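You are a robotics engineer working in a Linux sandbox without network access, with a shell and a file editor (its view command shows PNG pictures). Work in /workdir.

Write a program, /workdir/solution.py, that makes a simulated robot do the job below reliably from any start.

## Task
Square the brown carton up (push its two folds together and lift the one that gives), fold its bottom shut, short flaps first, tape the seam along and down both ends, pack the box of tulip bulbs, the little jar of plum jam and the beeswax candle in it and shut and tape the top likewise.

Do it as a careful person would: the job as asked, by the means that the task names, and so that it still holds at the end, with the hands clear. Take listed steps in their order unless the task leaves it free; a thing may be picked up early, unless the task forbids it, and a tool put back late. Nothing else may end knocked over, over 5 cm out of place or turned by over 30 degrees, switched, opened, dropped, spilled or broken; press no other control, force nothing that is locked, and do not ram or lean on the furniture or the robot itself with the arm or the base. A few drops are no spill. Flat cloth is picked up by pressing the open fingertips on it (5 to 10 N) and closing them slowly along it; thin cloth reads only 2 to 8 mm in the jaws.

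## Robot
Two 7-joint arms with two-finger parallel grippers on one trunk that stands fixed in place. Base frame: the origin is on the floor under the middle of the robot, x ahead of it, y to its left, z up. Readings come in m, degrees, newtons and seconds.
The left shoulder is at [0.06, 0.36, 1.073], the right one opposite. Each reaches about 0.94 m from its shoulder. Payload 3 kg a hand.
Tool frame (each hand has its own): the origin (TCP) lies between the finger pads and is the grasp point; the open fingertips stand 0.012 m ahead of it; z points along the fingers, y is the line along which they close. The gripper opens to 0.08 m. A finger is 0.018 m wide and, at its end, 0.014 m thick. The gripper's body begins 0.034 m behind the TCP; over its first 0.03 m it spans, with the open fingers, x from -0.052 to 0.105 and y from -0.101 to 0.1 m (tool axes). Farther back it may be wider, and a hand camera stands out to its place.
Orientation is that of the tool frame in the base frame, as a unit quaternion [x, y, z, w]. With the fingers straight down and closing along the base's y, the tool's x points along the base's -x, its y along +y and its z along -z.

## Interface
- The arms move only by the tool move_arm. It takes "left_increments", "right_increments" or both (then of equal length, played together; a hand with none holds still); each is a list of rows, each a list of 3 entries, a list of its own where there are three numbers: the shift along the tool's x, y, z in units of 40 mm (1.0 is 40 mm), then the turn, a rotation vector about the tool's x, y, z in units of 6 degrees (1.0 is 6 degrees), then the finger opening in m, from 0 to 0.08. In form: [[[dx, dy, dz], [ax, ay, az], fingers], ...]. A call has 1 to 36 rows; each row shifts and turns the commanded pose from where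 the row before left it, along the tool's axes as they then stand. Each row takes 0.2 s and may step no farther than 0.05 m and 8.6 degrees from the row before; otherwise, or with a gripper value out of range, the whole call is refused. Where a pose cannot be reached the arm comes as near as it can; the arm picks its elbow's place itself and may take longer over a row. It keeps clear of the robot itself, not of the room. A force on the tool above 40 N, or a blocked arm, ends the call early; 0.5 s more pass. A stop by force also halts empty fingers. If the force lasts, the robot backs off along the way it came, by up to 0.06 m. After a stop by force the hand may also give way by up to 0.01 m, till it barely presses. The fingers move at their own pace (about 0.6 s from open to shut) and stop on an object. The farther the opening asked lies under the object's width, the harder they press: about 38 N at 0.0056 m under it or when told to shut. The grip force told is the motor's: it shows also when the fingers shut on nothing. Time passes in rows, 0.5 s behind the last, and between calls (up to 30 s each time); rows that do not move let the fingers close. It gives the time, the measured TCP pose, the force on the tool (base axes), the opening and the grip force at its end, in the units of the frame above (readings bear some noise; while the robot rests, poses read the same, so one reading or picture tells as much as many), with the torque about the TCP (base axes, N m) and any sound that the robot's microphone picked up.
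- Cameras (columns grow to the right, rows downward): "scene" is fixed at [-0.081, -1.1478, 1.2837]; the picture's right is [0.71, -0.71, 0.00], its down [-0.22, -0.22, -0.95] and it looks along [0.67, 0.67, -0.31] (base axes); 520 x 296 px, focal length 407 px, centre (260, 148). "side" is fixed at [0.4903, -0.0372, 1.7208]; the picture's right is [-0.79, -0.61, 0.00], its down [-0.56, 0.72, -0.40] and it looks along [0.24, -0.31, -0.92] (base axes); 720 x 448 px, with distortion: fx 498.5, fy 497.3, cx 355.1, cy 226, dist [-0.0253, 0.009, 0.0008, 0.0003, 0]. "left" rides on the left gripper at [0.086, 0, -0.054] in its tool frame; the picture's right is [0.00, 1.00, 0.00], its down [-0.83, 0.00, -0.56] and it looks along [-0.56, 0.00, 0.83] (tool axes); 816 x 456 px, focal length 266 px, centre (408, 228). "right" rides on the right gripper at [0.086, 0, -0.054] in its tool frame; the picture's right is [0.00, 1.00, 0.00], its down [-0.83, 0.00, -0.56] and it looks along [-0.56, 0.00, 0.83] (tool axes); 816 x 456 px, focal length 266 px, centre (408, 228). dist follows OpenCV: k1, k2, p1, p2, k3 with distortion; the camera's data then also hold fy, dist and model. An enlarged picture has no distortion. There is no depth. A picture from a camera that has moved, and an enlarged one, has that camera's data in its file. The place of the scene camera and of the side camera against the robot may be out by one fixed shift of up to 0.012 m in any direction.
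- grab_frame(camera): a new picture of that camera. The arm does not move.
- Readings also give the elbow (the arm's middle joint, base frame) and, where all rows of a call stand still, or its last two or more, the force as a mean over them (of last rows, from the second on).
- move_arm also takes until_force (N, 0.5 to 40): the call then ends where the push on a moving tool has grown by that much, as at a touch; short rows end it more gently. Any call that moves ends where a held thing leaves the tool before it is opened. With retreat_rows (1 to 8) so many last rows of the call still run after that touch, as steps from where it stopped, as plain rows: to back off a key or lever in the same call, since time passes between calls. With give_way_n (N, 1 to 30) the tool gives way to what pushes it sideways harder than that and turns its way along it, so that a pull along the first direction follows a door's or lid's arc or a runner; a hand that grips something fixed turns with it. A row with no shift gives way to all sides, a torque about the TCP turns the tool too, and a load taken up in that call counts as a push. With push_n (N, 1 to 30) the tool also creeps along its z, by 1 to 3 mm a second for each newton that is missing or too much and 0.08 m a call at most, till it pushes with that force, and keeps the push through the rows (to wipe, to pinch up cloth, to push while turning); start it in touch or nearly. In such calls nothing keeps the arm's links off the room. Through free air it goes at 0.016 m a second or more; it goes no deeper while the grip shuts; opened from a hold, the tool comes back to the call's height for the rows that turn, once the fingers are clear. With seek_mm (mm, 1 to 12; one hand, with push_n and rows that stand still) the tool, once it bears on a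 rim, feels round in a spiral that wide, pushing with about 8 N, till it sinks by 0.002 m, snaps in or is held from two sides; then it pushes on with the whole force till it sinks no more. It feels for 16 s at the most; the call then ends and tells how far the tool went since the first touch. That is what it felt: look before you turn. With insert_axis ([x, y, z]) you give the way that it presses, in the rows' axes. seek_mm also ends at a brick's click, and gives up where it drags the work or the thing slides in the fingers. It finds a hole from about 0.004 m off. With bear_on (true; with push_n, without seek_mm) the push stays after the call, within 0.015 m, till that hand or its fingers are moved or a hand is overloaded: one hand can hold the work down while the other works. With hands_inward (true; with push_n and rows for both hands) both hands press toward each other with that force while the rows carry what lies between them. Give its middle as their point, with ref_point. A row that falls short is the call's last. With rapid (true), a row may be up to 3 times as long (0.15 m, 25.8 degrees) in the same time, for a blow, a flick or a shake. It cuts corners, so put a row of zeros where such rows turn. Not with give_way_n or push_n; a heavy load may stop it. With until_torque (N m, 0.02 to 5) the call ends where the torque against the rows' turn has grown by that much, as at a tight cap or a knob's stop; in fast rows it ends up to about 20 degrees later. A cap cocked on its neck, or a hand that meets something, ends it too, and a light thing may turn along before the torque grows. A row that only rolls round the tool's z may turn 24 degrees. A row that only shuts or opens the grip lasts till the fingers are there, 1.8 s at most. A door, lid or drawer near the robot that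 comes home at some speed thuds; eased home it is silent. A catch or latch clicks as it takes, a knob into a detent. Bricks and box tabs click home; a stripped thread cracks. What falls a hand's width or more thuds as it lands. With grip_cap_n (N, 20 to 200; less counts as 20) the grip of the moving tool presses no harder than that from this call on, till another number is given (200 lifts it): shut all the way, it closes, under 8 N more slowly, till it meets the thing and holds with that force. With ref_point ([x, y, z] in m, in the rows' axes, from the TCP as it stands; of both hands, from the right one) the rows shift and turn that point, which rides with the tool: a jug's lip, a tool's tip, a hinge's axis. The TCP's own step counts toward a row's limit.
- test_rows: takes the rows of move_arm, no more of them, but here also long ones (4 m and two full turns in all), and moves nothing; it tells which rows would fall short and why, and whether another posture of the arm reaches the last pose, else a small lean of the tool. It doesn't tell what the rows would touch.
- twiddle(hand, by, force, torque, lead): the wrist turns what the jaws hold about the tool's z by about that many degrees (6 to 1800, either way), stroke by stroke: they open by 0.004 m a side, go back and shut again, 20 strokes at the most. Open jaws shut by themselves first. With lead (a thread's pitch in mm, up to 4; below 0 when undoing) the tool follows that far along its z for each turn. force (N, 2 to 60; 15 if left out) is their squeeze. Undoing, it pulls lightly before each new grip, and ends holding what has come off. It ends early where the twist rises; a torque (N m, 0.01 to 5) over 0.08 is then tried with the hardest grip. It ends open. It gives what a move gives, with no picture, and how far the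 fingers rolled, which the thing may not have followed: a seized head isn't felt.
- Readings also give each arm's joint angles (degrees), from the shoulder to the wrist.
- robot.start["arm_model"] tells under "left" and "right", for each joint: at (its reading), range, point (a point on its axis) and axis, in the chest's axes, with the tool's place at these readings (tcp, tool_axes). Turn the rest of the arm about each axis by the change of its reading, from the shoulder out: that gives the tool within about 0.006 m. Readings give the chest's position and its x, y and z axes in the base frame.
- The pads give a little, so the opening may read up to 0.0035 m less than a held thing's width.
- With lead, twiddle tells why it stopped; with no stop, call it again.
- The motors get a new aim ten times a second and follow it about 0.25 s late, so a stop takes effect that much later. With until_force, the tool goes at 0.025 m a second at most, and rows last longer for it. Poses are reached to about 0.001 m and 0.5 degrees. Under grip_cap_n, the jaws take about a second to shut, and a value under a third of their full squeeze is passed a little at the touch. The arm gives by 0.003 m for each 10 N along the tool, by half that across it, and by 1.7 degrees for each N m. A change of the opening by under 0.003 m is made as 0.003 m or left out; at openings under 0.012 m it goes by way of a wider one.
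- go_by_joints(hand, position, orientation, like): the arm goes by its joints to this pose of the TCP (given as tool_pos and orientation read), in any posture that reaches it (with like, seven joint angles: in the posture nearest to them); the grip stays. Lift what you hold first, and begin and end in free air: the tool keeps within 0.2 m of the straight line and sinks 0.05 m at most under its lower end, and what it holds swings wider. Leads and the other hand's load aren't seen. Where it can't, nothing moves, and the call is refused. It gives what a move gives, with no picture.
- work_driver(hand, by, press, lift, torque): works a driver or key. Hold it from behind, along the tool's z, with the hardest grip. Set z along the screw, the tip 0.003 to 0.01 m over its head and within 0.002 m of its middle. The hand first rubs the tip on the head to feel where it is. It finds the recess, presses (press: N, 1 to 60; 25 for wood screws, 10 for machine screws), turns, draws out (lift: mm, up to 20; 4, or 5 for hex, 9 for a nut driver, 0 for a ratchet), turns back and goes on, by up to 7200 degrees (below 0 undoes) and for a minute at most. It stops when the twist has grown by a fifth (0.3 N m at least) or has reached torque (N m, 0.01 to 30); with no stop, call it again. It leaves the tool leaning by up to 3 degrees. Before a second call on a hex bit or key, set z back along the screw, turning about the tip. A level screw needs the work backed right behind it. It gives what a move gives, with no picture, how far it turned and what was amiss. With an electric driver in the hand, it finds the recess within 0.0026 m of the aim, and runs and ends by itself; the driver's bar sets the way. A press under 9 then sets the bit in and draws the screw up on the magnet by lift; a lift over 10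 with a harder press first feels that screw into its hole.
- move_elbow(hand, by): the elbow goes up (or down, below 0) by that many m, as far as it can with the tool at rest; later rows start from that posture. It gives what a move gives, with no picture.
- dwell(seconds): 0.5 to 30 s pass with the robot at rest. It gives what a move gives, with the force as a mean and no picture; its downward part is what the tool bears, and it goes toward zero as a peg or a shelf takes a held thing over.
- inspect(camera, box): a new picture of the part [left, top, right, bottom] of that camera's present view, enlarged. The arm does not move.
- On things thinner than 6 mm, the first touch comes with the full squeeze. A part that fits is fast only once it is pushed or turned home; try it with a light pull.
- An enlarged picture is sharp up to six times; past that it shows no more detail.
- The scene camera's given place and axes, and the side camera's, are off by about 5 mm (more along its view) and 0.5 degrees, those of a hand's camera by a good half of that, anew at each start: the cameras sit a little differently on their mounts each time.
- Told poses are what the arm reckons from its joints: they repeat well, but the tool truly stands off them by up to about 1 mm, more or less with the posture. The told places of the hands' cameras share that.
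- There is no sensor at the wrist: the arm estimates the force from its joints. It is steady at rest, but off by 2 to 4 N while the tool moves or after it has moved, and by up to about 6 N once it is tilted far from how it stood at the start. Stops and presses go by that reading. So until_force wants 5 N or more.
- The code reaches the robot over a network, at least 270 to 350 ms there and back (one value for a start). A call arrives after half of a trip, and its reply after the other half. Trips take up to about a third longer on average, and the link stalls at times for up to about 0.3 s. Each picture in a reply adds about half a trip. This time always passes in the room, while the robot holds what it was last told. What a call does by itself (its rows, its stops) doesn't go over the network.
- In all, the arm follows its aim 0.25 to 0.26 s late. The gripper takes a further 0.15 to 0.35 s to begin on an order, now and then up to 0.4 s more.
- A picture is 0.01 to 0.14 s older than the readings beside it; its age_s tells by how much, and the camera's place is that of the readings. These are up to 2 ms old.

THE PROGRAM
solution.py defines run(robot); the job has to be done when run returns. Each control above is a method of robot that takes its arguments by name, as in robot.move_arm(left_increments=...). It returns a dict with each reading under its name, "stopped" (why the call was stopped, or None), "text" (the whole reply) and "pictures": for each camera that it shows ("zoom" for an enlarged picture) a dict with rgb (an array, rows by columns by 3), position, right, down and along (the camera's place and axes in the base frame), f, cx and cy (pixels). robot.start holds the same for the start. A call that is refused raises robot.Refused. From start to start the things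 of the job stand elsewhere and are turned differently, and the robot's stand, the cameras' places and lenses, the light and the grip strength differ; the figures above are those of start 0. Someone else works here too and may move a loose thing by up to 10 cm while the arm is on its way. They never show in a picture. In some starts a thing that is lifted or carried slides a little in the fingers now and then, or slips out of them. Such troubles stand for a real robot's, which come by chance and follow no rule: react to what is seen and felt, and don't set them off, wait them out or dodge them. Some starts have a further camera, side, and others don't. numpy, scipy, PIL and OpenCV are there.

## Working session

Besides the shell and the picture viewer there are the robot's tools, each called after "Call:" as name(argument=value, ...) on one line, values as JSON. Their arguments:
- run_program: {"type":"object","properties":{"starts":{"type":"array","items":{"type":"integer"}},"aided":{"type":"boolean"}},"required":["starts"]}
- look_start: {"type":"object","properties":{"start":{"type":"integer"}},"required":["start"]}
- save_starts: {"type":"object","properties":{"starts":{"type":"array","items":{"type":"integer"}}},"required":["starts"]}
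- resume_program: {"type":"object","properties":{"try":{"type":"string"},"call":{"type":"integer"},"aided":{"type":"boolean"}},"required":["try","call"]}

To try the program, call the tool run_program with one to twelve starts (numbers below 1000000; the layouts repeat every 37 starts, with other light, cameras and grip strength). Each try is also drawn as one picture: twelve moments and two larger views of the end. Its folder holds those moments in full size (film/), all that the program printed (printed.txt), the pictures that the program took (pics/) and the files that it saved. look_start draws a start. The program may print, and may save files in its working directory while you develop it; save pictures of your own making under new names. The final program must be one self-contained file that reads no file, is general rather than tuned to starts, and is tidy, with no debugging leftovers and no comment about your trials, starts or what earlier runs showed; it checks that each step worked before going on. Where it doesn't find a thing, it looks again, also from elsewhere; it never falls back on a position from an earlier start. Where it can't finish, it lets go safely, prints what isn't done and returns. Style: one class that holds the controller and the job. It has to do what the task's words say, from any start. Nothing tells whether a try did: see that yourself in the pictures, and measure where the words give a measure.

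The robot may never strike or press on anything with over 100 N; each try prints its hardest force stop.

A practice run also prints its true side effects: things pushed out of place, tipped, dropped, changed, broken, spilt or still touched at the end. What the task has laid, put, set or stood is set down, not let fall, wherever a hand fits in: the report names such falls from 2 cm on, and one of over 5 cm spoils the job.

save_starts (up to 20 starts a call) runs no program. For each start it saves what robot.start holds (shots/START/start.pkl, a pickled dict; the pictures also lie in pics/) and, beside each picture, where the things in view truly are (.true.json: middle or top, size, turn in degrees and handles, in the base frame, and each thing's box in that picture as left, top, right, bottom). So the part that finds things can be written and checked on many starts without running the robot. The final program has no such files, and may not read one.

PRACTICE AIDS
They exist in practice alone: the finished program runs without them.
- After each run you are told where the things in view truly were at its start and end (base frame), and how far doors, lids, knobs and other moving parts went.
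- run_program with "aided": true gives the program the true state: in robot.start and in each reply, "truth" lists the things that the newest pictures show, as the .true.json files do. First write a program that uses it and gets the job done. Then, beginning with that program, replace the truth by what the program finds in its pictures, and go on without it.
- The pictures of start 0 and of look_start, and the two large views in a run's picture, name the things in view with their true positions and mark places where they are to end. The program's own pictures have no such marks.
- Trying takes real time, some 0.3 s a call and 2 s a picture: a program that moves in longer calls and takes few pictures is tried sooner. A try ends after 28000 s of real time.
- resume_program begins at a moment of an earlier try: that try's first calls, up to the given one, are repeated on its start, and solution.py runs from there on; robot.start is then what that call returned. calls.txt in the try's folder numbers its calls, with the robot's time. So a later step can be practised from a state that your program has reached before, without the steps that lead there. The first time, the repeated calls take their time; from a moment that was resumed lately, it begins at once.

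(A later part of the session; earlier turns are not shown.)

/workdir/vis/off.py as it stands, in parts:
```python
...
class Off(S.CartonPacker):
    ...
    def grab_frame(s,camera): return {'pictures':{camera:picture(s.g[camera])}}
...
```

Call:
run_program(starts=[149,163,1,2,3,4], aided=true)

```text
start 149: the program ran to its end; ended at 689 s after 337 calls; force stops 2, the hardest at 40 N; side effects: none; picture: runs/138_start149/film.png
truly, at the start (base frame, m): brown carton middle [0.708, -0.217, 0.772], turned -102.0 degrees; box of tulip bulbs middle [0.594, -0.022, 0.791], turned 125.0 degrees; brown carton inside top [0.667, -0.208, 0.843], turned -102.0 degrees; little jar of plum jam middle [0.716, -0.522, 0.804], turned -94.0 degrees; beeswax candle middle [0.737, -0.052, 0.797], turned -83.0 degrees; brown carton back bottom flap middle [0.597, -0.336, 0.781], turned to 0.0 degrees (shut 90.0, open 0.0); brown carton right bottom flap middle [0.595, -0.367, 0.774], turned to -0.0 degrees (shut 90.0, open 0.0); brown carton right wall middle [0.673, -0.383, 0.774], turned to 2.0 degrees (shut 90.0, open 0.0); brown carton back wall middle [0.679, -0.353, 0.781], turned to 178.0 degrees (shut 90.0, open 0.0); brown carton front bottom flap middle [0.626, -0.199, 0.772], turned to 0.0 degrees (shut 90.0, open 0.0); brown carton left bottom flap middle [0.636, -0.171, 0.778], turned to 0.0 degrees (shut 90.0, open 0.0); light swift arm middle [0.602, -0.475, 0.679], turned -90.0 degrees
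truly, at the end (base frame, m): brown carton middle [0.691, -0.1, 0.772], turned -89.0 degrees; box of tulip bulbs middle [0.6, -0.514, 0.791], turned 0.0 degrees; brown carton inside top [0.649, -0.1, 0.843], turned -89.0 degrees; little jar of plum jam middle [0.716, -0.522, 0.804], turned -94.0 degrees; beeswax candle middle [0.801, -0.555, 0.797], turned -68.0 degrees; brown carton back bottom flap middle [0.608, -0.216, 0.854], turned to 0.0 degrees (shut 90.0, open 0.0); brown carton right bottom flap middle [0.613, -0.26, 0.811], turned to -0.0 degrees (shut 90.0, open 0.0); brown carton back wall middle [0.692, -0.215, 0.854], turned to 145.7 degrees (shut 90.0, open 0.0); brown carton right wall middle [0.693, -0.259, 0.812], turned to 34.3 degrees (shut 90.0, open 0.0); light swift arm middle [0.602, -0.475, 0.679], turned -90.0 degrees; brown carton back top flap middle [0.776, -0.214, 0.854], turned to 0.0 degrees (shut 90.0, open 0.0); brown carton right top flap middle [0.773, -0.258, 0.811], turned to -0.0 degrees (shut 90.0, open 0.0)
truly, parts that move: brown carton back bottom flap turns from 90 (shut) to 0 (open) degrees: 0 at the start, 0 to 0 on the way, 0 at the end; brown carton right bottom flap turns from 90 (shut) to 0 (open) degrees: -0 at the start, -0 to -0 on the way, -0 at the end; brown carton right wall turns from 90 (shut) to 0 (open) degrees: 2 at the start, 2 to 86.5 on the way, 34.3 at the end; brown carton back wall turns from 90 (shut) to 0 (open) degrees: 178 at the start, 93.5 to 178 on the way, 145.7 at the end; brown carton front bottom flap turns from 90 (shut) to 0 (open) degrees: 0 at the start, 0 to 0.1 on the way, 0.1 at the end; brown carton left bottom flap turns from 90 (shut) to 0 (open) degrees: 0 at the start,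 0 to 0 on the way, 0 at the end; brown carton left wall turns from 90 (shut) to 0 (open) degrees: 2 at the start, 2 to 86.5 on the way, 34.3 at the end; brown carton back top flap turns from 90 (shut) to 0 (open) degrees: 0 at the start, 0 to 0 on the way, 0 at the end

start 163: the program ran to its end; ended at 752 s after 354 calls; force stops 0; side effects: none; picture: runs/138_start163/film.png
truly, at the start (base frame, m): brown carton middle [0.69, -0.28, 0.772], turned -90.0 degrees; box of tulip bulbs middle [0.629, -0.051, 0.791], turned 131.0 degrees; brown carton inside top [0.648, -0.28, 0.843], turned -90.0 degrees; little jar of plum jam middle [0.69, -0.595, 0.804], turned -90.0 degrees; beeswax candle middle [0.73, -0.1, 0.797], turned -90.0 degrees; brown carton back bottom flap middle [0.607, -0.42, 0.781], turned to 0.0 degrees (shut 90.0, open 0.0); brown carton right bottom flap middle [0.611, -0.45, 0.774], turned to -0.0 degrees (shut 90.0, open 0.0); brown carton left bottom flap middle [0.611, -0.25, 0.778], turned to 0.0 degrees (shut 90.0, open 0.0); brown carton left wall middle [0.69, -0.25, 0.778], turned to 2.0 degrees (shut 90.0, open 0.0); brown carton back wall middle [0.69, -0.42, 0.781], turned to 178.0 degrees (shut 90.0, open 0.0); brown carton right wall middle [0.69, -0.45, 0.774], turned to 2.0 degrees (shut 90.0, open 0.0); brown carton front bottom flap middle [0.607, -0.28, 0.772], turned to 0.0 degrees (shut 90.0, open 0.0); brown carton left top flap middle [0.77, -0.25, 0.778], turned to 0.0 degrees (shut 90.0, open 0.0); brown carton front top flap middle [0.774, -0.28, 0.772], turned to 0.0 degrees (shut 90.0, open 0.0)
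truly, at the end (base frame, m): brown carton middle [0.695, -0.104, 0.772], turned -90.0 degrees; box of tulip bulbs middle [0.59, -0.609, 0.791], turned 45.0 degrees; brown carton inside top [0.653, -0.104, 0.843], turned -90.0 degrees; little jar of plum jam middle [0.69, -0.595, 0.804], turned -90.0 degrees; beeswax candle middle [0.78, -0.595, 0.797], turned -165.0 degrees; brown carton back bottom flap middle [0.611, -0.219, 0.855], turned to 0.0 degrees (shut 90.0, open 0.0); brown carton right bottom flap middle [0.615, -0.263, 0.812], turned to -0.0 degrees (shut 90.0, open 0.0); brown carton back wall middle [0.695, -0.219, 0.855], turned to 145.3 degrees (shut 90.0, open 0.0); brown carton right wall middle [0.695, -0.263, 0.812], turned to 34.7 degrees (shut 90.0, open 0.0); light swift arm middle [0.602, -0.525, 0.679], turned -90.0 degrees; brown carton back top flap middle [0.778, -0.22, 0.855], turned to 0.0 degrees (shut 90.0, open 0.0); brown carton right top flap middle [0.774, -0.263, 0.812], turned to -0.0 degrees (shut 90.0, open 0.0); teal tape gun middle [0.731, -0.725, 0.799], turned 0.0 degrees
truly, parts that move: brown carton back bottom flap turns from 90 (shut) to 0 (open) degrees: 0 at the start, 0 to 0 on the way, 0 at the end; brown carton right bottom flap turns from 90 (shut) to 0 (open) degrees: -0 at the start, -0 to -0 on the way, -0 at the end; brown carton left bottom flap turns from 90 (shut) to 0 (open) degrees: 0 at the start, 0 to 0 on the way, 0 at the end; brown carton left wall turns from 90 (shut) to 0 (open) degrees: 2 at the start, 2 to 86.4 on the way, 34.7 at the end; brown carton back wall turns from 90 (shut) to 0 (open) degrees: 178 at the start, 93.6 to 178 on the way, 145.3 at the end; brown carton right wall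 turns from 90 (shut) to 0 (open) degrees: 2 at the start, 2 to 86.4 on the way, 34.7 at the end; brown carton front bottom flap turns from 90 (shut) to 0 (open) degrees: 0 at the start, 0 to 0 on the way, 0 at the end; brown carton left top flap turns from 90 (shut) to 0 (open) degrees: 0 at the start, 0 to 0 on the way, 0 at the end
Trying to clear the work area: stopped in row 5 (right hand): the held thing left the tool; the commanded pose is now the measured one

start 1: the program ran to its end; ended at 665 s after 329 calls; force stops 0; side effects: none; picture: runs/138_start1/film.png
truly, at the start (base frame, m): brown carton middle [0.708, -0.217, 0.772], turned -102.0 degrees; box of tulip bulbs middle [0.594, -0.022, 0.791], turned 125.0 degrees; brown carton inside top [0.667, -0.208, 0.843], turned -102.0 degrees; little jar of plum jam middle [0.716, -0.522, 0.804], turned -94.0 degrees; beeswax candle middle [0.737, -0.052, 0.797], turned -83.0 degrees; brown carton back bottom flap middle [0.597, -0.336, 0.781], turned to 0.0 degrees (shut 90.0, open 0.0); brown carton right bottom flap middle [0.595, -0.367, 0.774], turned to -0.0 degrees (shut 90.0, open 0.0); brown carton left bottom flap middle [0.636, -0.171, 0.778], turned to 0.0 degrees (shut 90.0, open 0.0); brown carton back wall middle [0.679, -0.353, 0.781], turned to 178.0 degrees (shut 90.0, open 0.0); brown carton front bottom flap middle [0.626, -0.199, 0.772], turned to 0.0 degrees (shut 90.0, open 0.0); brown carton left wall middle [0.714, -0.187, 0.778], turned to 2.0 degrees (shut 90.0, open 0.0); brown carton back top flap middle [0.761, -0.371, 0.781], turned to 0.0 degrees (shut 90.0, open 0.0)
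truly, at the end (base frame, m): brown carton middle [0.682, -0.109, 0.772], turned -89.0 degrees; box of tulip bulbs middle [0.61, -0.52, 0.791], turned 0.0 degrees; brown carton inside top [0.64, -0.11, 0.843], turned -89.0 degrees; little jar of plum jam middle [0.716, -0.522, 0.804], turned -94.0 degrees; beeswax candle middle [0.802, -0.557, 0.797], turned -68.0 degrees; brown carton back bottom flap middle [0.601, -0.226, 0.854], turned to 0.0 degrees (shut 90.0, open 0.0); brown carton right bottom flap middle [0.606, -0.269, 0.811], turned to -0.0 degrees (shut 90.0, open 0.0); brown carton back wall middle [0.685, -0.224, 0.854], turned to 145.8 degrees (shut 90.0, open 0.0); brown carton right wall middle [0.685, -0.268, 0.812], turned to 34.2 degrees (shut 90.0, open 0.0); brown carton back top flap middle [0.768, -0.223, 0.854], turned to 0.0 degrees (shut 90.0, open 0.0); brown carton right top flap middle [0.765, -0.266, 0.811], turned to -0.0 degrees (shut 90.0, open 0.0)
truly, parts that move: brown carton back bottom flap turns from 90 (shut) to 0 (open) degrees: 0 at the start, 0 to 0 on the way, 0 at the end; brown carton right bottom flap turns from 90 (shut) to 0 (open) degrees: -0 at the start, -0 to -0 on the way, -0 at the end; brown carton left bottom flap turns from 90 (shut) to 0 (open) degrees: 0 at the start, 0 to 0 on the way, 0 at the end; brown carton back wall turns from 90 (shut) to 0 (open) degrees: 178 at the start, 93.7 to 178 on the way, 145.8 at the end; brown carton front bottom flap turns from 90 (shut) to 0 (open) degrees: 0 at the start, 0 to 0 on the way, 0 at the end; brown carton left wall turns from 90 (shut) to 0 (open) degrees: 2 at the start, 2 to 86.3 on the way, 34.2 at the end; brown carton back top flap turns from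 90 (shut) to 0 (open) degrees: 0 at the start, 0 to 0 on the way, 0 at the end; brown carton left top flap turns from 90 (shut) to 0 (open) degrees: 0 at the start, 0 to 0 on the way, 0 at the end

start 2: the program ran to its end; ended at 804 s after 361 calls; force stops 1, the hardest at 40 N; side effects: none; picture: runs/138_start2/film.png
truly, at the start (base frame, m): brown carton middle [0.647, -0.246, 0.772], turned -82.0 degrees; box of tulip bulbs middle [0.613, -0.058, 0.791], turned -90.0 degrees; brown carton inside top [0.605, -0.252, 0.843], turned -82.0 degrees; little jar of plum jam middle [0.656, -0.539, 0.804], turned -124.0 degrees; beeswax candle middle [0.707, -0.074, 0.797], turned -84.0 degrees; brown carton back bottom flap middle [0.583, -0.396, 0.781], turned to 0.0 degrees (shut 90.0, open 0.0); brown carton back wall middle [0.666, -0.385, 0.781], turned to 178.0 degrees (shut 90.0, open 0.0); brown carton front bottom flap middle [0.564, -0.258, 0.772], turned to 0.0 degrees (shut 90.0, open 0.0); brown carton left bottom flap middle [0.563, -0.228, 0.778], turned to 0.0 degrees (shut 90.0, open 0.0); brown carton back top flap middle [0.749, -0.373, 0.781], turned to 0.0 degrees (shut 90.0, open 0.0); brown carton left wall middle [0.643, -0.216, 0.778], turned to 2.0 degrees (shut 90.0, open 0.0); brown carton front top flap middle [0.73, -0.234, 0.772], turned to 0.0 degrees (shut 90.0, open 0.0); brown carton left top flap middle [0.722, -0.205, 0.778], turned to 0.0 degrees (shut 90.0, open 0.0)
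truly, at the end (base frame, m): brown carton middle [0.681, -0.1, 0.772], turned -89.0 degrees; box of tulip bulbs middle [0.601, -0.641, 0.791], turned -90.0 degrees; brown carton inside top [0.639, -0.1, 0.843], turned -89.0 degrees; little jar of plum jam middle [0.656, -0.539, 0.804], turned -124.0 degrees; beeswax candle middle [0.751, -0.539, 0.797], turned -100.0 degrees; brown carton back bottom flap middle [0.599, -0.215, 0.857], turned to 0.0 degrees (shut 90.0, open 0.0); brown carton right bottom flap middle [0.603, -0.259, 0.813], turned to -0.0 degrees (shut 90.0, open 0.0); brown carton back wall middle [0.682, -0.214, 0.857], turned to 144.7 degrees (shut 90.0, open 0.0); brown carton right wall middle [0.683, -0.258, 0.813], turned to 35.3 degrees (shut 90.0, open 0.0); brown carton back top flap middle [0.766, -0.213, 0.857], turned to 0.0 degrees (shut 90.0, open 0.0); brown carton right top flap middle [0.763, -0.257, 0.813], turned to -0.0 degrees (shut 90.0, open 0.0)
truly, parts that move: brown carton back bottom flap turns from 90 (shut) to 0 (open) degrees: 0 at the start, 0 to 0 on the way, 0 at the end; brown carton back wall turns from 90 (shut) to 0 (open) degrees: 178 at the start, 93.9 to 178 on the way, 144.7 at the end; brown carton front bottom flap turns from 90 (shut) to 0 (open) degrees: 0 at the start, 0 to 0.1 on the way, 0.1 at the end; brown carton left bottom flap turns from 90 (shut) to 0 (open) degrees: 0 at the start, 0 to 0 on the way, 0 at the end; brown carton back top flap turns from 90 (shut) to 0 (open) degrees: 0 at the start, 0 to 0 on the way, 0 at the end; brown carton left wall turns from 90 (shut) to 0 (open) degrees: 2 at the start, 2 to 86.1 on the way, 35.3 at the end; brown carton front top flap turns from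 90 (shut) to 0 (open) degrees: 0 at the start, 0 to 0 on the way, 0 at the end; brown carton left top flap turns from 90 (shut) to 0 (open) degrees: 0 at the start, 0 to 0 on the way, 0 at the end
Trying to clear the work area: stopped in row 9 (right hand): the force on the tool passed its limit at 40 N (the readings are from after the stop); the commanded pose is now the measured one

start 3: the program ran to its end; ended at 686 s after 334 calls; force stops 0; side effects: none; picture: runs/138_start3/film.png
truly, at the start (base frame, m): brown carton middle [0.711, -0.308, 0.772], turned -47.0 degrees; box of tulip bulbs middle [0.587, 0.0, 0.791], turned -97.0 degrees; brown carton inside top [0.681, -0.337, 0.843], turned -47.0 degrees; little jar of plum jam middle [0.675, -0.534, 0.804], turned -92.0 degrees; beeswax candle middle [0.702, -0.065, 0.797], turned -111.0 degrees; brown carton left bottom flap middle [0.632, -0.341, 0.778], turned to 0.0 degrees (shut 90.0, open 0.0); brown carton front bottom flap middle [0.65, -0.366, 0.772], turned to 0.0 degrees (shut 90.0, open 0.0); brown carton left top flap middle [0.749, -0.231, 0.778], turned to 0.0 degrees (shut 90.0, open 0.0); brown carton left wall middle [0.69, -0.286, 0.778], turned to 2.0 degrees (shut 90.0, open 0.0); brown carton front top flap middle [0.772, -0.25, 0.772], turned to 0.0 degrees (shut 90.0, open 0.0); brown carton back bottom flap middle [0.747, -0.467, 0.781], turned to 0.0 degrees (shut 90.0, open 0.0); teal tape gun middle [0.731, -0.666, 0.799], turned 6.0 degrees; brown carton back wall middle [0.807, -0.41, 0.781], turned to 178.0 degrees (shut 90.0, open 0.0); checked napkin middle [0.969, 0.066, 0.807], its own corners [[1.05, -0.029, 0.783], [0.895, 0.105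, 0.775], [1.008, 0.147, 0.775], [1.03, 0.123, 0.775]], 23% lying open
truly, at the end (base frame, m): brown carton middle [0.683, -0.089, 0.772], turned -88.0 degrees; box of tulip bulbs middle [0.599, -0.6, 0.791], turned -180.0 degrees; brown carton inside top [0.641, -0.09, 0.843], turned -88.0 degrees; little jar of plum jam middle [0.675, -0.534, 0.804], turned -92.0 degrees; beeswax candle middle [0.57, -0.51, 0.797], turned -141.0 degrees; brown carton back bottom flap middle [0.603, -0.205, 0.858], turned to 0.5 degrees (shut 90.0, open 0.0); brown carton right bottom flap middle [0.609, -0.249, 0.813], turned to -0.1 degrees (shut 90.0, open 0.0); brown carton back wall middle [0.687, -0.202, 0.858], turned to 143.9 degrees (shut 90.0, open 0.0); brown carton right wall middle [0.689, -0.247, 0.813], turned to 36.1 degrees (shut 90.0, open 0.0); teal tape gun middle [0.731, -0.666, 0.799], turned 6.0 degrees; brown carton right top flap middle [0.769, -0.244, 0.813], turned to -0.0 degrees (shut 90.0, open 0.0); brown carton back top flap middle [0.771, -0.199, 0.858], turned to 0.0 degrees (shut 90.0, open 0.0)
truly, parts that move: brown carton left bottom flap turns from 90 (shut) to 0 (open) degrees: 0 at the start, 0 to 0 on the way, 0 at the end; brown carton front bottom flap turns from 90 (shut) to 0 (open) degrees: 0 at the start, 0 to 0.2 on the way, 0.2 at the end; brown carton left top flap turns from 90 (shut) to 0 (open) degrees: 0 at the start, 0 to 0.4 on the way, 0.4 at the end; brown carton left wall turns from 90 (shut) to 0 (open) degrees: 2 at the start, 2 to 86.1 on the way, 36.1 at the end; brown carton front top flap turns from 90 (shut) to 0 (open) degrees: 0 at the start, 0 to 0 on the way, 0 at the end; brown carton back bottom flap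 turns from 90 (shut) to 0 (open) degrees: 0 at the start, 0 to 0.5 on the way, 0.5 at the end; brown carton back wall turns from 90 (shut) to 0 (open) degrees: 178 at the start, 93.9 to 178 on the way, 143.9 at the end; brown carton back top flap turns from 90 (shut) to 0 (open) degrees: 0 at the start, 0 to 0 on the way, 0 at the end

start 4: the program ran to its end; ended at 681 s after 328 calls; force stops 0; side effects: none; picture: runs/138_start4/film.png
truly, at the start (base frame, m): brown carton middle [0.643, -0.214, 0.772], turned -83.0 degrees; box of tulip bulbs middle [0.653, -0.019, 0.791], turned -38.0 degrees; brown carton inside top [0.602, -0.219, 0.843], turned -83.0 degrees; little jar of plum jam middle [0.696, -0.525, 0.804], turned -80.0 degrees; beeswax candle middle [0.76, -0.063, 0.797], turned -85.0 degrees; brown carton back bottom flap middle [0.577, -0.363, 0.781], turned to 0.0 degrees (shut 90.0, open 0.0); brown carton right bottom flap middle [0.584, -0.392, 0.774], turned to -0.0 degrees (shut 90.0, open 0.0); brown carton back wall middle [0.66, -0.353, 0.781], turned to 178.0 degrees (shut 90.0, open 0.0); brown carton front bottom flap middle [0.56, -0.224, 0.772], turned to 0.0 degrees (shut 90.0, open 0.0); brown carton left bottom flap middle [0.56, -0.194, 0.778], turned to 0.0 degrees (shut 90.0, open 0.0); brown carton back top flap middle [0.743, -0.343, 0.781], turned to 0.0 degrees (shut 90.0, open 0.0); brown carton left wall middle [0.64, -0.184, 0.778], turned to 2.0 degrees (shut 90.0, open 0.0); light swift arm middle [0.602, -0.475, 0.679], turned -90.0 degrees; brown carton front top flap middle [0.727, -0.204, 0.772], turned to 0.0 degrees (shut 90.0, open 0.0); arm rest board middle [0.635, -0.475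, 0.66], turned 180.0 degrees; brown carton left top flap middle [0.719, -0.175, 0.778], turned to 0.0 degrees (shut 90.0, open 0.0)
truly, at the end (base frame, m): brown carton middle [0.687, -0.109, 0.772], turned -89.0 degrees; box of tulip bulbs middle [0.6, -0.541, 0.791], turned -45.0 degrees; brown carton inside top [0.645, -0.11, 0.843], turned -89.0 degrees; little jar of plum jam middle [0.696, -0.525, 0.804], turned -80.0 degrees; beeswax candle middle [0.79, -0.526, 0.797], turned 170.0 degrees; brown carton back bottom flap middle [0.606, -0.224, 0.858], turned to 0.0 degrees (shut 90.0, open 0.0); brown carton right bottom flap middle [0.611, -0.268, 0.814], turned to -0.0 degrees (shut 90.0, open 0.0); brown carton back wall middle [0.69, -0.222, 0.859], turned to 143.7 degrees (shut 90.0, open 0.0); brown carton right wall middle [0.691, -0.267, 0.814], turned to 36.3 degrees (shut 90.0, open 0.0); teal tape gun middle [0.739, -0.673, 0.799], turned 3.0 degrees; light swift arm middle [0.602, -0.475, 0.679], turned -90.0 degrees; brown carton back top flap middle [0.773, -0.22, 0.858], turned to 0.0 degrees (shut 90.0, open 0.0); brown carton right top flap middle [0.771, -0.264, 0.814], turned to -0.0 degrees (shut 90.0, open 0.0)
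truly, parts that move: brown carton back bottom flap turns from 90 (shut) to 0 (open) degrees: 0 at the start, 0 to 0 on the way, 0 at the end; brown carton right bottom flap turns from 90 (shut) to 0 (open) degrees: -0 at the start, -0 to -0 on the way, -0 at the end; brown carton back wall turns from 90 (shut) to 0 (open) degrees: 178 at the start, 94 to 178 on the way, 143.7 at the end; brown carton front bottom flap turns from 90 (shut) to 0 (open) degrees: 0 at the start, 0 to 0 on the way, 0 at the end; brown carton left bottom flap turns from 90 (shut) to 0 (open) degrees: 0 at the start, 0 to 0 on the way, 0 at the end; brown carton back top flap turns from 90 (shut) to 0 (open) degrees: 0 at the start, 0 to 0 on the way, 0 at the end; brown carton left wall turns from 90 (shut) to 0 (open) degrees: 2 at the start, 2 to 86 on the way, 36.3 at the end; brown carton front top flap turns from 90 (shut) to 0 (open) degrees: 0 at the start, 0 to 0.1 on the way, 0.1 at the end
```

```bash
cd /workdir && n=$(ls runs | tail -1 | cut -d_ -f1); echo $n; for v in A B C; do echo $v $(cat runs/${n}_*/log.txt | grep -c "CYCLE $v") stops $(cat runs/${n}_*/log.txt | grep "CYCLE $v" | grep -c STOP); done; grep -h "BACKSTOP\|FAILED" runs/${n}_*/log.txt | head; grep -h "CYCLE" runs/${n}_start163/log.txt | head -9; grep "CYCLE.*STOP" runs/${n}_*/log.txt | cut -c1-220
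```

```text
138
A 48 stops 0
B 48 stops 1
C 48 stops 1
FAILED (see printed) [15.9, -28.8, -6.3, 142.8, -3.3, 65.8, 11.8] [12.1, 32.5, 19.3, 105.2, -25.4, 45.0, -83.8]
FAILED (see printed) [18.4, -28.9, -8.7, 142.9, -4.4, 65.5, 12.6] [-16.5, 50.0, 4.5, 80.1, -12.8, 55.0, -50.9]
CYCLE A w0 33 g18.8 w45 t0 F3 | g23.4 w58 t1 F3 | g26.9 w74 t0 F7 | g27.6 w79 t0 F5
CYCLE B w0 33 g20.4 w45 t0 F2 | g25.8 w60 t0 F2 | g31.2 w75 t0 F3 | g32.1 w81 t0 F4
CYCLE C w0 34 g18.9 w43 t1 F3 | g25.5 w57 t1 F2 | g31.1 w74 t0 F2 | g31.6 w79 t0 F4
CYCLE A w0 34 g18.8 w45 t0 F1 | g23.2 w60 t0 F2 | g23.0 w74 t0 F11 | g22.3 w79 t0 F14
CYCLE B w0 34 g19.9 w45 t1 F4 | g25.3 w58 t1 F2 | g32.2 w75 t0 F6 | g33.0 w80 t0 F6
CYCLE C w0 34 g19.0 w44 t1 F2 | g26.0 w57 t1 F3 | g31.6 w75 t0 F5 | g32.5 w79 t0 F7
CYCLE A w0 34 g19.7 w44 t1 F4 | g26.6 w55 t2 F7 | g29.3 w74 t0 F6 | g26.9 w81 t0 F7
CYCLE B w0 34 g19.5 w46 t0 F3 | g25.6 w59 t0 F4 | g30.7 w75 t0 F5 | g31.4 w80 t0 F6
CYCLE C w0 34 g19.6 w46 t0 F1 | g25.8 w59 t0 F3 | g31.4 w75 t0 F7 | g32.3 w80 t0 F6
runs/138_start149/log.txt:CYCLE C w0 34 g18.9 w45 t0 F2 | g25.2 w58 t1 F3 | STOP stopped in row 6 (right hand): the force on the tool passed 
runs/138_start149/log.txt:CYCLE B w0 34 g20.0 w45 t0 F4 | g25.2 w59 t0 F2 | STOP stopped in row 6 (right hand): the force on the tool passed 
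```

```bash
cd /workdir && grep -v '   err' runs/138_start2/log.txt | grep -B14 -A8 -m1 FAILED | cut -c1-230; grep -v '   err' runs/138_start149/log.txt | grep -B3 -A2 "passed" | grep -v CYCLE | cut -c1-250
```

```text
#20 t-1 find_thing>fit_near
SEE box of tulip bulbs (600 -640) 90.2 tip0 e0.64 t0.35 ERR(-1.2 0.7) 0.2 tilt0 z21 cpu1.0
#21 t80 travel>swing |R p(705 -73 936) F(0 1 -0) g80.1 >> (647 -246 772) y-82.0 t0 w2 b[0 ? 0 0]
#22 t-1 find_thing>fit_near
SEE beeswax candle (707 -74) 0.0 tip0 e0.53 t0.71 ERR(-0.2 -0.3) 0.0 tilt0 z27 cpu0.7
#23 t83 pick>reach_for |R p(706 -72 856) F(-0 0 1) g80.1 >> (647 -246 772) y-82.0 t0 w2 b[0 ? 0 0]
#24 t-1 still_there>fit_near
SEE beeswax candle (707 -74) 0.0 tip0 e0.55 t0.67 ERR(0.0 -0.4) 0.0 tilt0 z27 cpu0.8
#25 t87 pick>reach_for |R p(706 -73 816) F(1 -0 0) g80.1 >> (647 -246 772) y-82.0 t0 w2 b[0 ? 0 0]
#26 t90 pick>grip |R p(706 -73 816) F(1 -1 0) g47.1 >> (647 -246 772) y-82.0 t0 w2 b[0 ? 0 0]
#27 t92 put_aside>pick |R p(707 -74 901) F(1 -0 -1) g47.1 HELD(-2 0 19)t0 G16 T(-0.07 -0.10 -0.05) >> (647 -246 772) y-82.0 t0 w2 b[0 ? 0 0]
#28 t101 travel>swing |R p(751 -540 902) F(0 0 0) g47.1 HELD(-2 -0 19)t0 G15 T(-0.01 0.06 -0.00) >> (647 -246 772) y-82.0 t0 w2 b[0 ? 0 0]
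#29 t102 stand_down>set_down |R p(752 -539 846) F(-0 0 -1) g47.1 HELD(-1 -0 20)t0 G16 T(0.02 -0.16 -0.21) >> (647 -246 772) y-82.0 t0 w2 b[0 ? 0 0]
#30 t105 stand_down>set_down |R p(751 -538 816) F(0 -1 1) g47.1 STOP row 9 (right hand): the force on the tool passed its limit at 40 N (the reading HELD(-1 0 19)t0 G16 T(-0.12 -0.09 -0.14) >> (647 -246 772) y-82.0 t0 w2 b[0 ? 0 0
FAILED (see printed) [18.4, -28.9, -8.7, 142.9, -4.4, 65.5, 12.6] [-16.5, 50.0, 4.5, 80.1, -12.8, 55.0, -50.9]
#31 t-1 attempt>let_go
#32 t108 let_go>grip |R p(751 -538 816) F(0 -0 0) g47.1 HELD(-1 0 19)t0 G16 T(-0.12 -0.09 -0.14) >> (647 -246 772) y-82.0 t0 w2 b[0 ? 0 0]
#33 t110 let_go>rise |R p(752 -538 1071) F(0 0 -0) g47.1 HELD(-1 -0 20)t0 G16 T(0.00 0.20 -0.13) >> (647 -246 772) y-82.0 t0 w2 b[? ? ? 0]
#34 t112 travel>swing |L p(450 300 1100) F(-0 -1 0) g80.1 HELD(-2 -0 19)t0 G16 T(0.03 0.11 -0.11) >> (647 -246 772) y-82.0 t0 w2 b[? ? ? 0]
#35 t118 travel>swing |R p(705 -75 901) F(1 -0 -0) g47.1 HELD(-2 0 20)t1 G16 T(0.07 -0.07 -0.10) >> (647 -246 772) y-82.0 t0 w2 b[0 ? 0 0]
#36 t119 stand_down>set_down |R p(706 -75 846) F(0 1 -0) g47.1 HELD(-1 0 20)t1 G16 T(-0.04 -0.07 -0.23) >> (647 -246 772) y-82.0 t0 w2 b[0 ? 0 0]
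#37 t122 stand_down>set_down |R p(705 -74 816) F(1 1 -0) g47.1 STOP row 9 (right hand): the force on the tool changed by as much as was asked; the  HELD(-1 -0 19)t0 G16 T(0.05 -0.10 -0.09) >> (647 -246 772) y-82.0 t0 w2 b[0 ? 0 0]
#38 t124 set_down>grip |R p(705 -74 816) F(1 1 -1) g61.2 >> (647 -246 772) y-82.0 t0 w2 b[0 ? 0 0]
#95 t240 attempt>square_up |R p(675 -324 854) F(-2 -5 3) g14.4 >> (676 -105 772) y-90.0 t0 w32 b[0 -0 0 0]
#96 t243 attempt>square_up |R p(675 -304 878) F(-1 -2 -2) g18.9 >> (676 -107 772) y-90.0 t0 w45 b[0 -0 0 0]
#97 t245 attempt>square_up |R p(675 -278 896) F(0 -4 1) g25.2 >> (676 -108 773) y-90.0 t1 w58 b[0 -0 0 0]
#98 t248 attempt>square_up |R p(675 -248 909) F(-0 -4 2) g28.9 STOP row 6 (right hand): the force on the tool passed its limit at 40 N (the reading >> (676 -110 772) y-90.0 t0 w74 b[0 -0 0 0]
#99 t250 attempt>square_up |R p(674 -334 870) F(-0 0 -1) g28.1 >> (676 -108 772) y-90.0 t0 w33 b[0 -0 0 0]
#100 t252 attempt>square_up |R p(675 -371 984) F(0 1 -0) g20.4 >> (676 -108 772) y-90.0 t0 w33 b[0 -0 0 0]
--
#319 t652 attempt>square_up |R p(688 -314 854) F(1 -4 3) g16.3 >> (689 -99 772) y-90.0 t0 w33 b[0 -0 0 0]
#320 t654 attempt>square_up |R p(688 -295 877) F(-0 -4 -1) g20.0 >> (689 -100 772) y-90.0 t0 w45 b[0 -0 0 0]
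#321 t657 attempt>square_up |R p(688 -269 895) F(-0 -2 0) g25.2 >> (689 -101 772) y-90.0 t0 w59 b[0 -0 0 0]
#322 t659 attempt>square_up |R p(688 -246 907) F(-1 -3 2) g28.9 STOP row 6 (right hand): the force on the tool passed its limit at 40 N (the reading >> (689 -102 772) y-90.0 t0 w71 b[0 -0 0 0]
#323 t661 attempt>square_up |R p(690 -324 870) F(0 -0 -1) g28.1 >> (690 -101 772) y-89.0 t0 w34 b[0 -0 0 0]
#324 t663 attempt>square_up |R p(689 -361 984) F(-1 1 -0) g20.4 >> (690 -101 772) y-89.0 t0 w34 b[0 -0 0 0]
```

```bash
cd /workdir && rm src/y_probe.py && cat > solution.py <<'EOF'
import numpy as np
from scipy.spatial.transform import Rotation
def run(robot):
    r = robot.start
    seen = {}
    for cam in ('right', 'scene', 'left', 'side'):
        try: p = robot.grab_frame(camera=cam)
        except Exception: continue
        seen.update({t['name']: t for t in p.get('truth', [])})
    R = Rotation.from_quat(r['right_orientation']).as_matrix(); P = np.array(r['right_tool_pos'])
    g = seen.get('teal tape gun')
    print('gun', g and (np.round(R.T @ (np.array(g['centre']) - P) * 1000), np.round(R.T @ (np.array(g['handles'][0]) - P) * 1000), g['centre'], g['tilt']))
    print('carton', seen['brown carton']['centre'], seen['brown carton']['yaw'], seen['brown carton']['tilt'])
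    print({k: r[k] for k in r if k.endswith(('pos', 'force', 'gap', 'torque'))})
EOF
```

```text
(no output)
```

Call:
resume_program(try="129_start169", call=352, aided=true)

```text
start 169: the program ran to its end; ended at 965 s after 4 calls; force stops 0; side effects: pc carton back top is still touched; pc carton front top is still touched; pc gun is still touched; picture: runs/139_start169/film.png
truly, at the start (base frame, m): brown carton middle [0.69, -0.23, 0.772], turned -90.0 degrees; box of tulip bulbs middle [0.603, 0.015, 0.791], turned -121.0 degrees; brown carton inside top [0.648, -0.23, 0.843], turned -90.0 degrees; little jar of plum jam middle [0.69, -0.545, 0.804], turned -90.0 degrees; beeswax candle middle [0.73, -0.05, 0.797], turned -90.0 degrees; brown carton back bottom flap middle [0.607, -0.37, 0.781], turned to 0.0 degrees (shut 90.0, open 0.0); brown carton left bottom flap middle [0.611, -0.2, 0.778], turned to 0.0 degrees (shut 90.0, open 0.0); brown carton left wall middle [0.69, -0.2, 0.778], turned to 2.0 degrees (shut 90.0, open 0.0); brown carton front bottom flap middle [0.607, -0.23, 0.772], turned to 0.0 degrees (shut 90.0, open 0.0); brown carton back wall middle [0.69, -0.37, 0.781], turned to 178.0 degrees (shut 90.0, open 0.0); brown carton left top flap middle [0.77, -0.2, 0.778], turned to 0.0 degrees (shut 90.0, open 0.0)
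truly, at the end (base frame, m): brown carton middle [0.612, -0.198, 0.82], turned 165.0 degrees; brown carton right top flap middle [0.563, -0.109, 0.864], turned to 89.9 degrees (shut 90.0, open 0.0); teal tape gun middle [0.864, -0.188, 0.908], turned 165.0 degrees; brown carton right wall middle [0.529, -0.102, 0.82], turned to 87.2 degrees (shut 90.0, open 0.0); brown carton back top flap middle [0.633, -0.092, 0.868], turned to 90.2 degrees (shut 90.0, open 0.0); brown carton front top flap middle [0.621, -0.163, 0.868], turned to 90.0 degrees (shut 90.0, open 0.0); brown carton back wall middle [0.642, -0.058, 0.82], turned to 92.8 degrees (shut 90.0, open 0.0); brown carton back bottom flap middle [0.633, -0.092, 0.772], turned to 90.0 degrees (shut 90.0, open 0.0); brown carton left top flap middle [0.691, -0.146, 0.864], turned to 89.9 degrees (shut 90.0, open 0.0); brown carton left wall middle [0.726, -0.153, 0.82], turned to 87.2 degrees (shut 90.0, open 0.0); carton leaflet middle [1.09, -0.3, 0.903], turned -90.0 degrees; checked napkin middle [0.969, 0.066, 0.807], its own corners [[1.05, -0.029, 0.783], [0.895, 0.105, 0.775], [1.008, 0.147, 0.775], [1.03, 0.123, 0.775]], 23% lying open; linen tray middle [0.99, 0.065, 0.781], turned -90.0 degrees; swift foot middle [0.642, -0.06, 0.553], turned -180.0 degrees
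truly, parts that move: brown carton back bottom flap turns from 90 (shut) to 0 (open) degrees: 0 at the start, -3.4 to 90.3 on the way, 90 at the end; brown carton left bottom flap turns from 90 (shut) to 0 (open) degrees: 0 at the start, 0 to 131 on the way, 89.7 at the end; brown carton left wall turns from 90 (shut) to 0 (open) degrees: 2 at the start, 2 to 135 on the way, 87.2 at the end; brown carton front bottom flap turns from 90 (shut) to 0 (open) degrees: 0 at the start, -0.2 to 90.4 on the way, 90 at the end; brown carton back wall turns from 90 (shut) to 0 (open) degrees: 178 at the start, 45 to 178 on the way, 92.8 at the end; brown carton left top flap turns from 90 (shut) to 0 (open) degrees: 0 at the start, -109 to 103.1 on the way, 89.9 at the end; brown carton back top flap turns from 90 (shut) to 0 (open) degrees: 0 at the start, -111.7 to 90.3 on the way, 90.2 at the end; brown carton front top flap turns from 90 (shut) to 0 (open) degrees: 0 at the start, -112.8 to 90.4 on the way, 90 at the end
gun (array([-28.,  18.,  10.]), array([ 61.,   0., -19.]), [0.864, -0.188, 0.908], 90)
carton [0.612, -0.198, 0.82] 165.0 90
{'left_tool_pos': [0.5618, -0.11, 0.8835], 'left_wrist_force': [1.1, 0.1, 12.4], 'left_mean force': [1.27, -0.04, 12.27], 'left_torque': [0.23, 0.41, -0.16], 'left_finger_gap': 0.0382, 'left_gripper_force': 0.1, 'right_tool_pos': [0.8656, -0.1894, 0.9425], 'right_wrist_force': [-1.5, 0.1, -7.2], 'right_mean force': [-1.56, 0.08, -7.17], 'right_torque': [0.24, -0.21, -0.18], 'right_finger_gap': 0.0221, 'right_gripper_force': 27.2}
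```

Call:
resume_program(try="129_start169", call=362, aided=true)

```text
start 169: the program ran to its end; ended at 986 s after 4 calls; force stops 0; side effects: pc carton back top is still touched; pc carton front top is still touched; pc gun is still touched; picture: runs/140_start169/film.png
truly, at the start (base frame, m): brown carton middle [0.69, -0.23, 0.772], turned -90.0 degrees; box of tulip bulbs middle [0.603, 0.015, 0.791], turned -121.0 degrees; brown carton inside top [0.648, -0.23, 0.843], turned -90.0 degrees; little jar of plum jam middle [0.69, -0.545, 0.804], turned -90.0 degrees; beeswax candle middle [0.73, -0.05, 0.797], turned -90.0 degrees; brown carton back bottom flap middle [0.607, -0.37, 0.781], turned to 0.0 degrees (shut 90.0, open 0.0); brown carton left bottom flap middle [0.611, -0.2, 0.778], turned to 0.0 degrees (shut 90.0, open 0.0); brown carton left wall middle [0.69, -0.2, 0.778], turned to 2.0 degrees (shut 90.0, open 0.0); brown carton front bottom flap middle [0.607, -0.23, 0.772], turned to 0.0 degrees (shut 90.0, open 0.0); brown carton back wall middle [0.69, -0.37, 0.781], turned to 178.0 degrees (shut 90.0, open 0.0); brown carton left top flap middle [0.77, -0.2, 0.778], turned to 0.0 degrees (shut 90.0, open 0.0)
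truly, at the end (base frame, m): brown carton middle [0.612, -0.198, 0.82], turned 165.0 degrees; little jar of plum jam middle [0.579, -0.084, 0.811], turned 51.0 degrees; brown carton right top flap middle [0.563, -0.109, 0.864], turned to 89.9 degrees (shut 90.0, open 0.0); teal tape gun middle [0.85, -0.184, 0.909], turned 164.0 degrees; brown carton right wall middle [0.529, -0.102, 0.82], turned to 87.3 degrees (shut 90.0, open 0.0); brown carton back top flap middle [0.633, -0.092, 0.868], turned to 90.2 degrees (shut 90.0, open 0.0); brown carton front top flap middle [0.621, -0.163, 0.868], turned to 90.0 degrees (shut 90.0, open 0.0); brown carton back wall middle [0.642, -0.058, 0.82], turned to 92.8 degrees (shut 90.0, open 0.0); brown carton back bottom flap middle [0.633, -0.092, 0.772], turned to 90.0 degrees (shut 90.0, open 0.0); brown carton left top flap middle [0.691, -0.146, 0.864], turned to 89.9 degrees (shut 90.0, open 0.0); brown carton left wall middle [0.726, -0.153, 0.82], turned to 87.3 degrees (shut 90.0, open 0.0); carton leaflet middle [1.09, -0.3, 0.903], turned -90.0 degrees; checked napkin middle [0.969, 0.066, 0.807], its own corners [[1.05, -0.029, 0.783], [0.895, 0.105, 0.775], [1.008, 0.147, 0.775], [1.03, 0.123, 0.775]], 23% lying open; linen tray middle [0.99, 0.065, 0.781], turned -90.0 degrees; swift foot middle [0.642, -0.06, 0.553], turned -180.0 degrees
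truly, parts that move: brown carton back bottom flap turns from 90 (shut) to 0 (open) degrees: 0 at the start, 0 to 90 on the way, 90 at the end; brown carton left bottom flap turns from 90 (shut) to 0 (open) degrees: 0 at the start, 0 to 0 on the way, 0 at the end; brown carton left wall turns from 90 (shut) to 0 (open) degrees: 2 at the start, 2 to 87.3 on the way, 87.3 at the end; brown carton front bottom flap turns from 90 (shut) to 0 (open) degrees: 0 at the start, 0 to 0 on the way, 0 at the end; brown carton back wall turns from 90 (shut) to 0 (open) degrees: 178 at the start, 92.8 to 178 on the way, 92.8 at the end; brown carton left top flap turns from 90 (shut) to 0 (open) degrees: 0 at the start, 0 to 89.9 on the way, 89.9 at the end; brown carton right top flap turns from 90 (shut) to 0 (open) degrees: 89.9 at the start, 89.9 to 89.9 on the way, 89.9 at the end; brown carton right wall turns from 90 (shut) to 0 (open) degrees: 87.2 at the start, 87.2 to 87.3 on the way, 87.3 at the end
gun (array([-28.,  18.,  10.]), array([ 61.,  -3., -19.]), [0.85, -0.184, 0.909], 91)
carton [0.612, -0.198, 0.82] 165.0 90
{'left_tool_pos': [0.5617, -0.11, 0.8834], 'left_wrist_force': [0.8, 0.3, 12.3], 'left_mean force': [0.77, 0.12, 12.54], 'left_torque': [0.21, 0.39, -0.16], 'left_finger_gap': 0.0382, 'left_gripper_force': 0.1, 'right_tool_pos': [0.8503, -0.1852, 0.9438], 'right_wrist_force': [4.6, -2.3, -6.8], 'right_mean force': [4.72, -2.25, -6.87], 'right_torque': [0.3, -0.76, -0.17], 'right_finger_gap': 0.0226, 'right_gripper_force': 27.2}
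```

```bash
cd /workdir && cp tmp/final_6.py solution.py && cat vis/raw.py; sed -n 1,40p vis/t_reg.py
```

```text
"""offline harness on bare pictures (no looks.jsonl)"""
from off import *
from PIL import Image
def entry(run,n,gap=0.08):
    f=glob.glob('/workdir/runs/%s/pics/%03d_*.json'%(run,n))[0]; c={k:(np.array(v) if isinstance(v,list) else v) for k,v in json.load(open(f)).items()}
    Rt=Rotation.from_matrix(np.column_stack([c[k] for k in('right','down','along')])@A0.T).as_matrix()
    c['rgb']=np.array(Image.open(f[:-5]+'.png').convert('RGB'))
    return dict(cam=f.split('_')[-1][:-5],pic=c,pose=(c['position']-Rt@CAM,Rt),gap=gap)
class Raw(Off):
    def start(s,run):
        ns=sorted(int(f.split('/')[-1].split('_')[0]) for f in glob.glob('/workdir/runs/%s/pics/*_right.json'%run)); s.run=run
        n=[k for k in ns if k>0][0]; s.at(n); s.calibrate('right'); return s
    def at(s,n,gap=0.08): e=entry(s.run,n,gap); s.g={e['cam']:e}; return s
    def grab_frame(s,camera): return {'pictures':{camera:s.g[camera]['pic']}}
    def view(s,n,gap=0.08):
        s.at(n,gap); v=s.look(list(s.g)[0]); v.rgb=list(s.g.values())[0]['pic']['rgb']; return v
def overlay(v,ends,z=3,col=(0,255,255),im=None):
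    if im is None: im=cv2.resize(v.rgb,None,fx=z,fy=z,interpolation=cv2.INTER_CUBIC)
    for u in S.project(v,ends.mean(1)):
        if np.abs(u).max()<2000: cv2.circle(im,tuple(np.round(((u+.5)*z-.5)*16).astype(int)),16,col,-1,cv2.LINE_AA,4)
    return im
def crop(im,v,p,z,r=110):
    u=(S.project(v,np.array(p))*z).astype(int); im=np.pad(im,((r*z,r*z),(r*z,r*z),(0,0))); return im[u[1]:u[1]+2*r*z,u[0]:u[0]+2*r*z]
from off import *
cv2.setNumThreads(1)
out={}; seen=set(); keys=set()
for d in sorted(glob.glob('/workdir/runs/*/looks.jsonl'),reverse=True):
    run=d.split('/')[3]; st=run.split('start')[1]
    if int(run[:3])<80: continue
    try: G=groups('/workdir/runs/'+run); attach(run,G)
    except Exception as ex: continue
    for g in G:
        e=g[0]
        if e['who'][-1] not in('survey','fit_near') or not all(x.get('mount') for x in g): continue
        for name in TN:
            t=e['Tnow'].get(TN[name])
            if not t or t['centre'][2]>0.87: continue
            first=e['who'][-1]=='survey' and e['n']<8 and (st,name) not in seen and len([1 for s in seen if s[1]==name])<24
            if not first and t['tilt']<20: continue
            key=(name,e['who'][-1],tuple(np.round(np.array(t['centre'][:2])*50)),tuple(np.round(g[-1]['pose'][0]*20)))
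            if key in keys and not first: continue
            o=Off(); o.use(g); o.prop=0
            if e['who'][-1]=='fit_near' and (name not in o.things or np.linalg.norm(o.things[name][0][:2]-t['centre'][:2])>0.1 or np.linalg.norm(e['pose'][0][:2]-t['centre'][:2])>0.2): continue
            if o.rim and S.block_distance(np.array(t['centre']),o.middle,o.yaw,(0.09,0.06,0,1))<0: continue
            keys.add(key)
            if first: seen.add((st,name))
            for x in g: o.mount[x['cam']]=np.array(x['mount'])
            o.things.pop(name,None); feet=o.free_table()
            if e['who'][-1]=='fit_near': feet=feet[np.linalg.norm(feet[:,:2]-t['centre'][:2],axis=1)<0.13]
            try: fit=o.fit_thing(name,[o.look(x['cam']) for x in g],feet)
            except Exception as ex: print('ERR',run,e['n'],ex); continue
            if fit is None: res='miss'
            else:
                err=np.linalg.norm(np.array(fit[1:3])-t['centre'][:2]); r0=0 if t['tilt']<20 else 180 if t['tilt']>150 else 90
                res='ok' if err<(0.025 if len(fit)>4 else 0.01) and (fit[0]==r0 or r0==90 and fit[0]==270) and (name!=S.GUN or abs(wrap(fit[3]-t['yaw']))<8) else 'WRONG'
            print(run,e['n'],e['who'][-1],name.replace(' ','_'),int(t['tilt']),res,'' if fit is None else 'e%.2f t%.2f d%.0f'%(*max(o.fits)[2:],err*1000),flush=True)
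```

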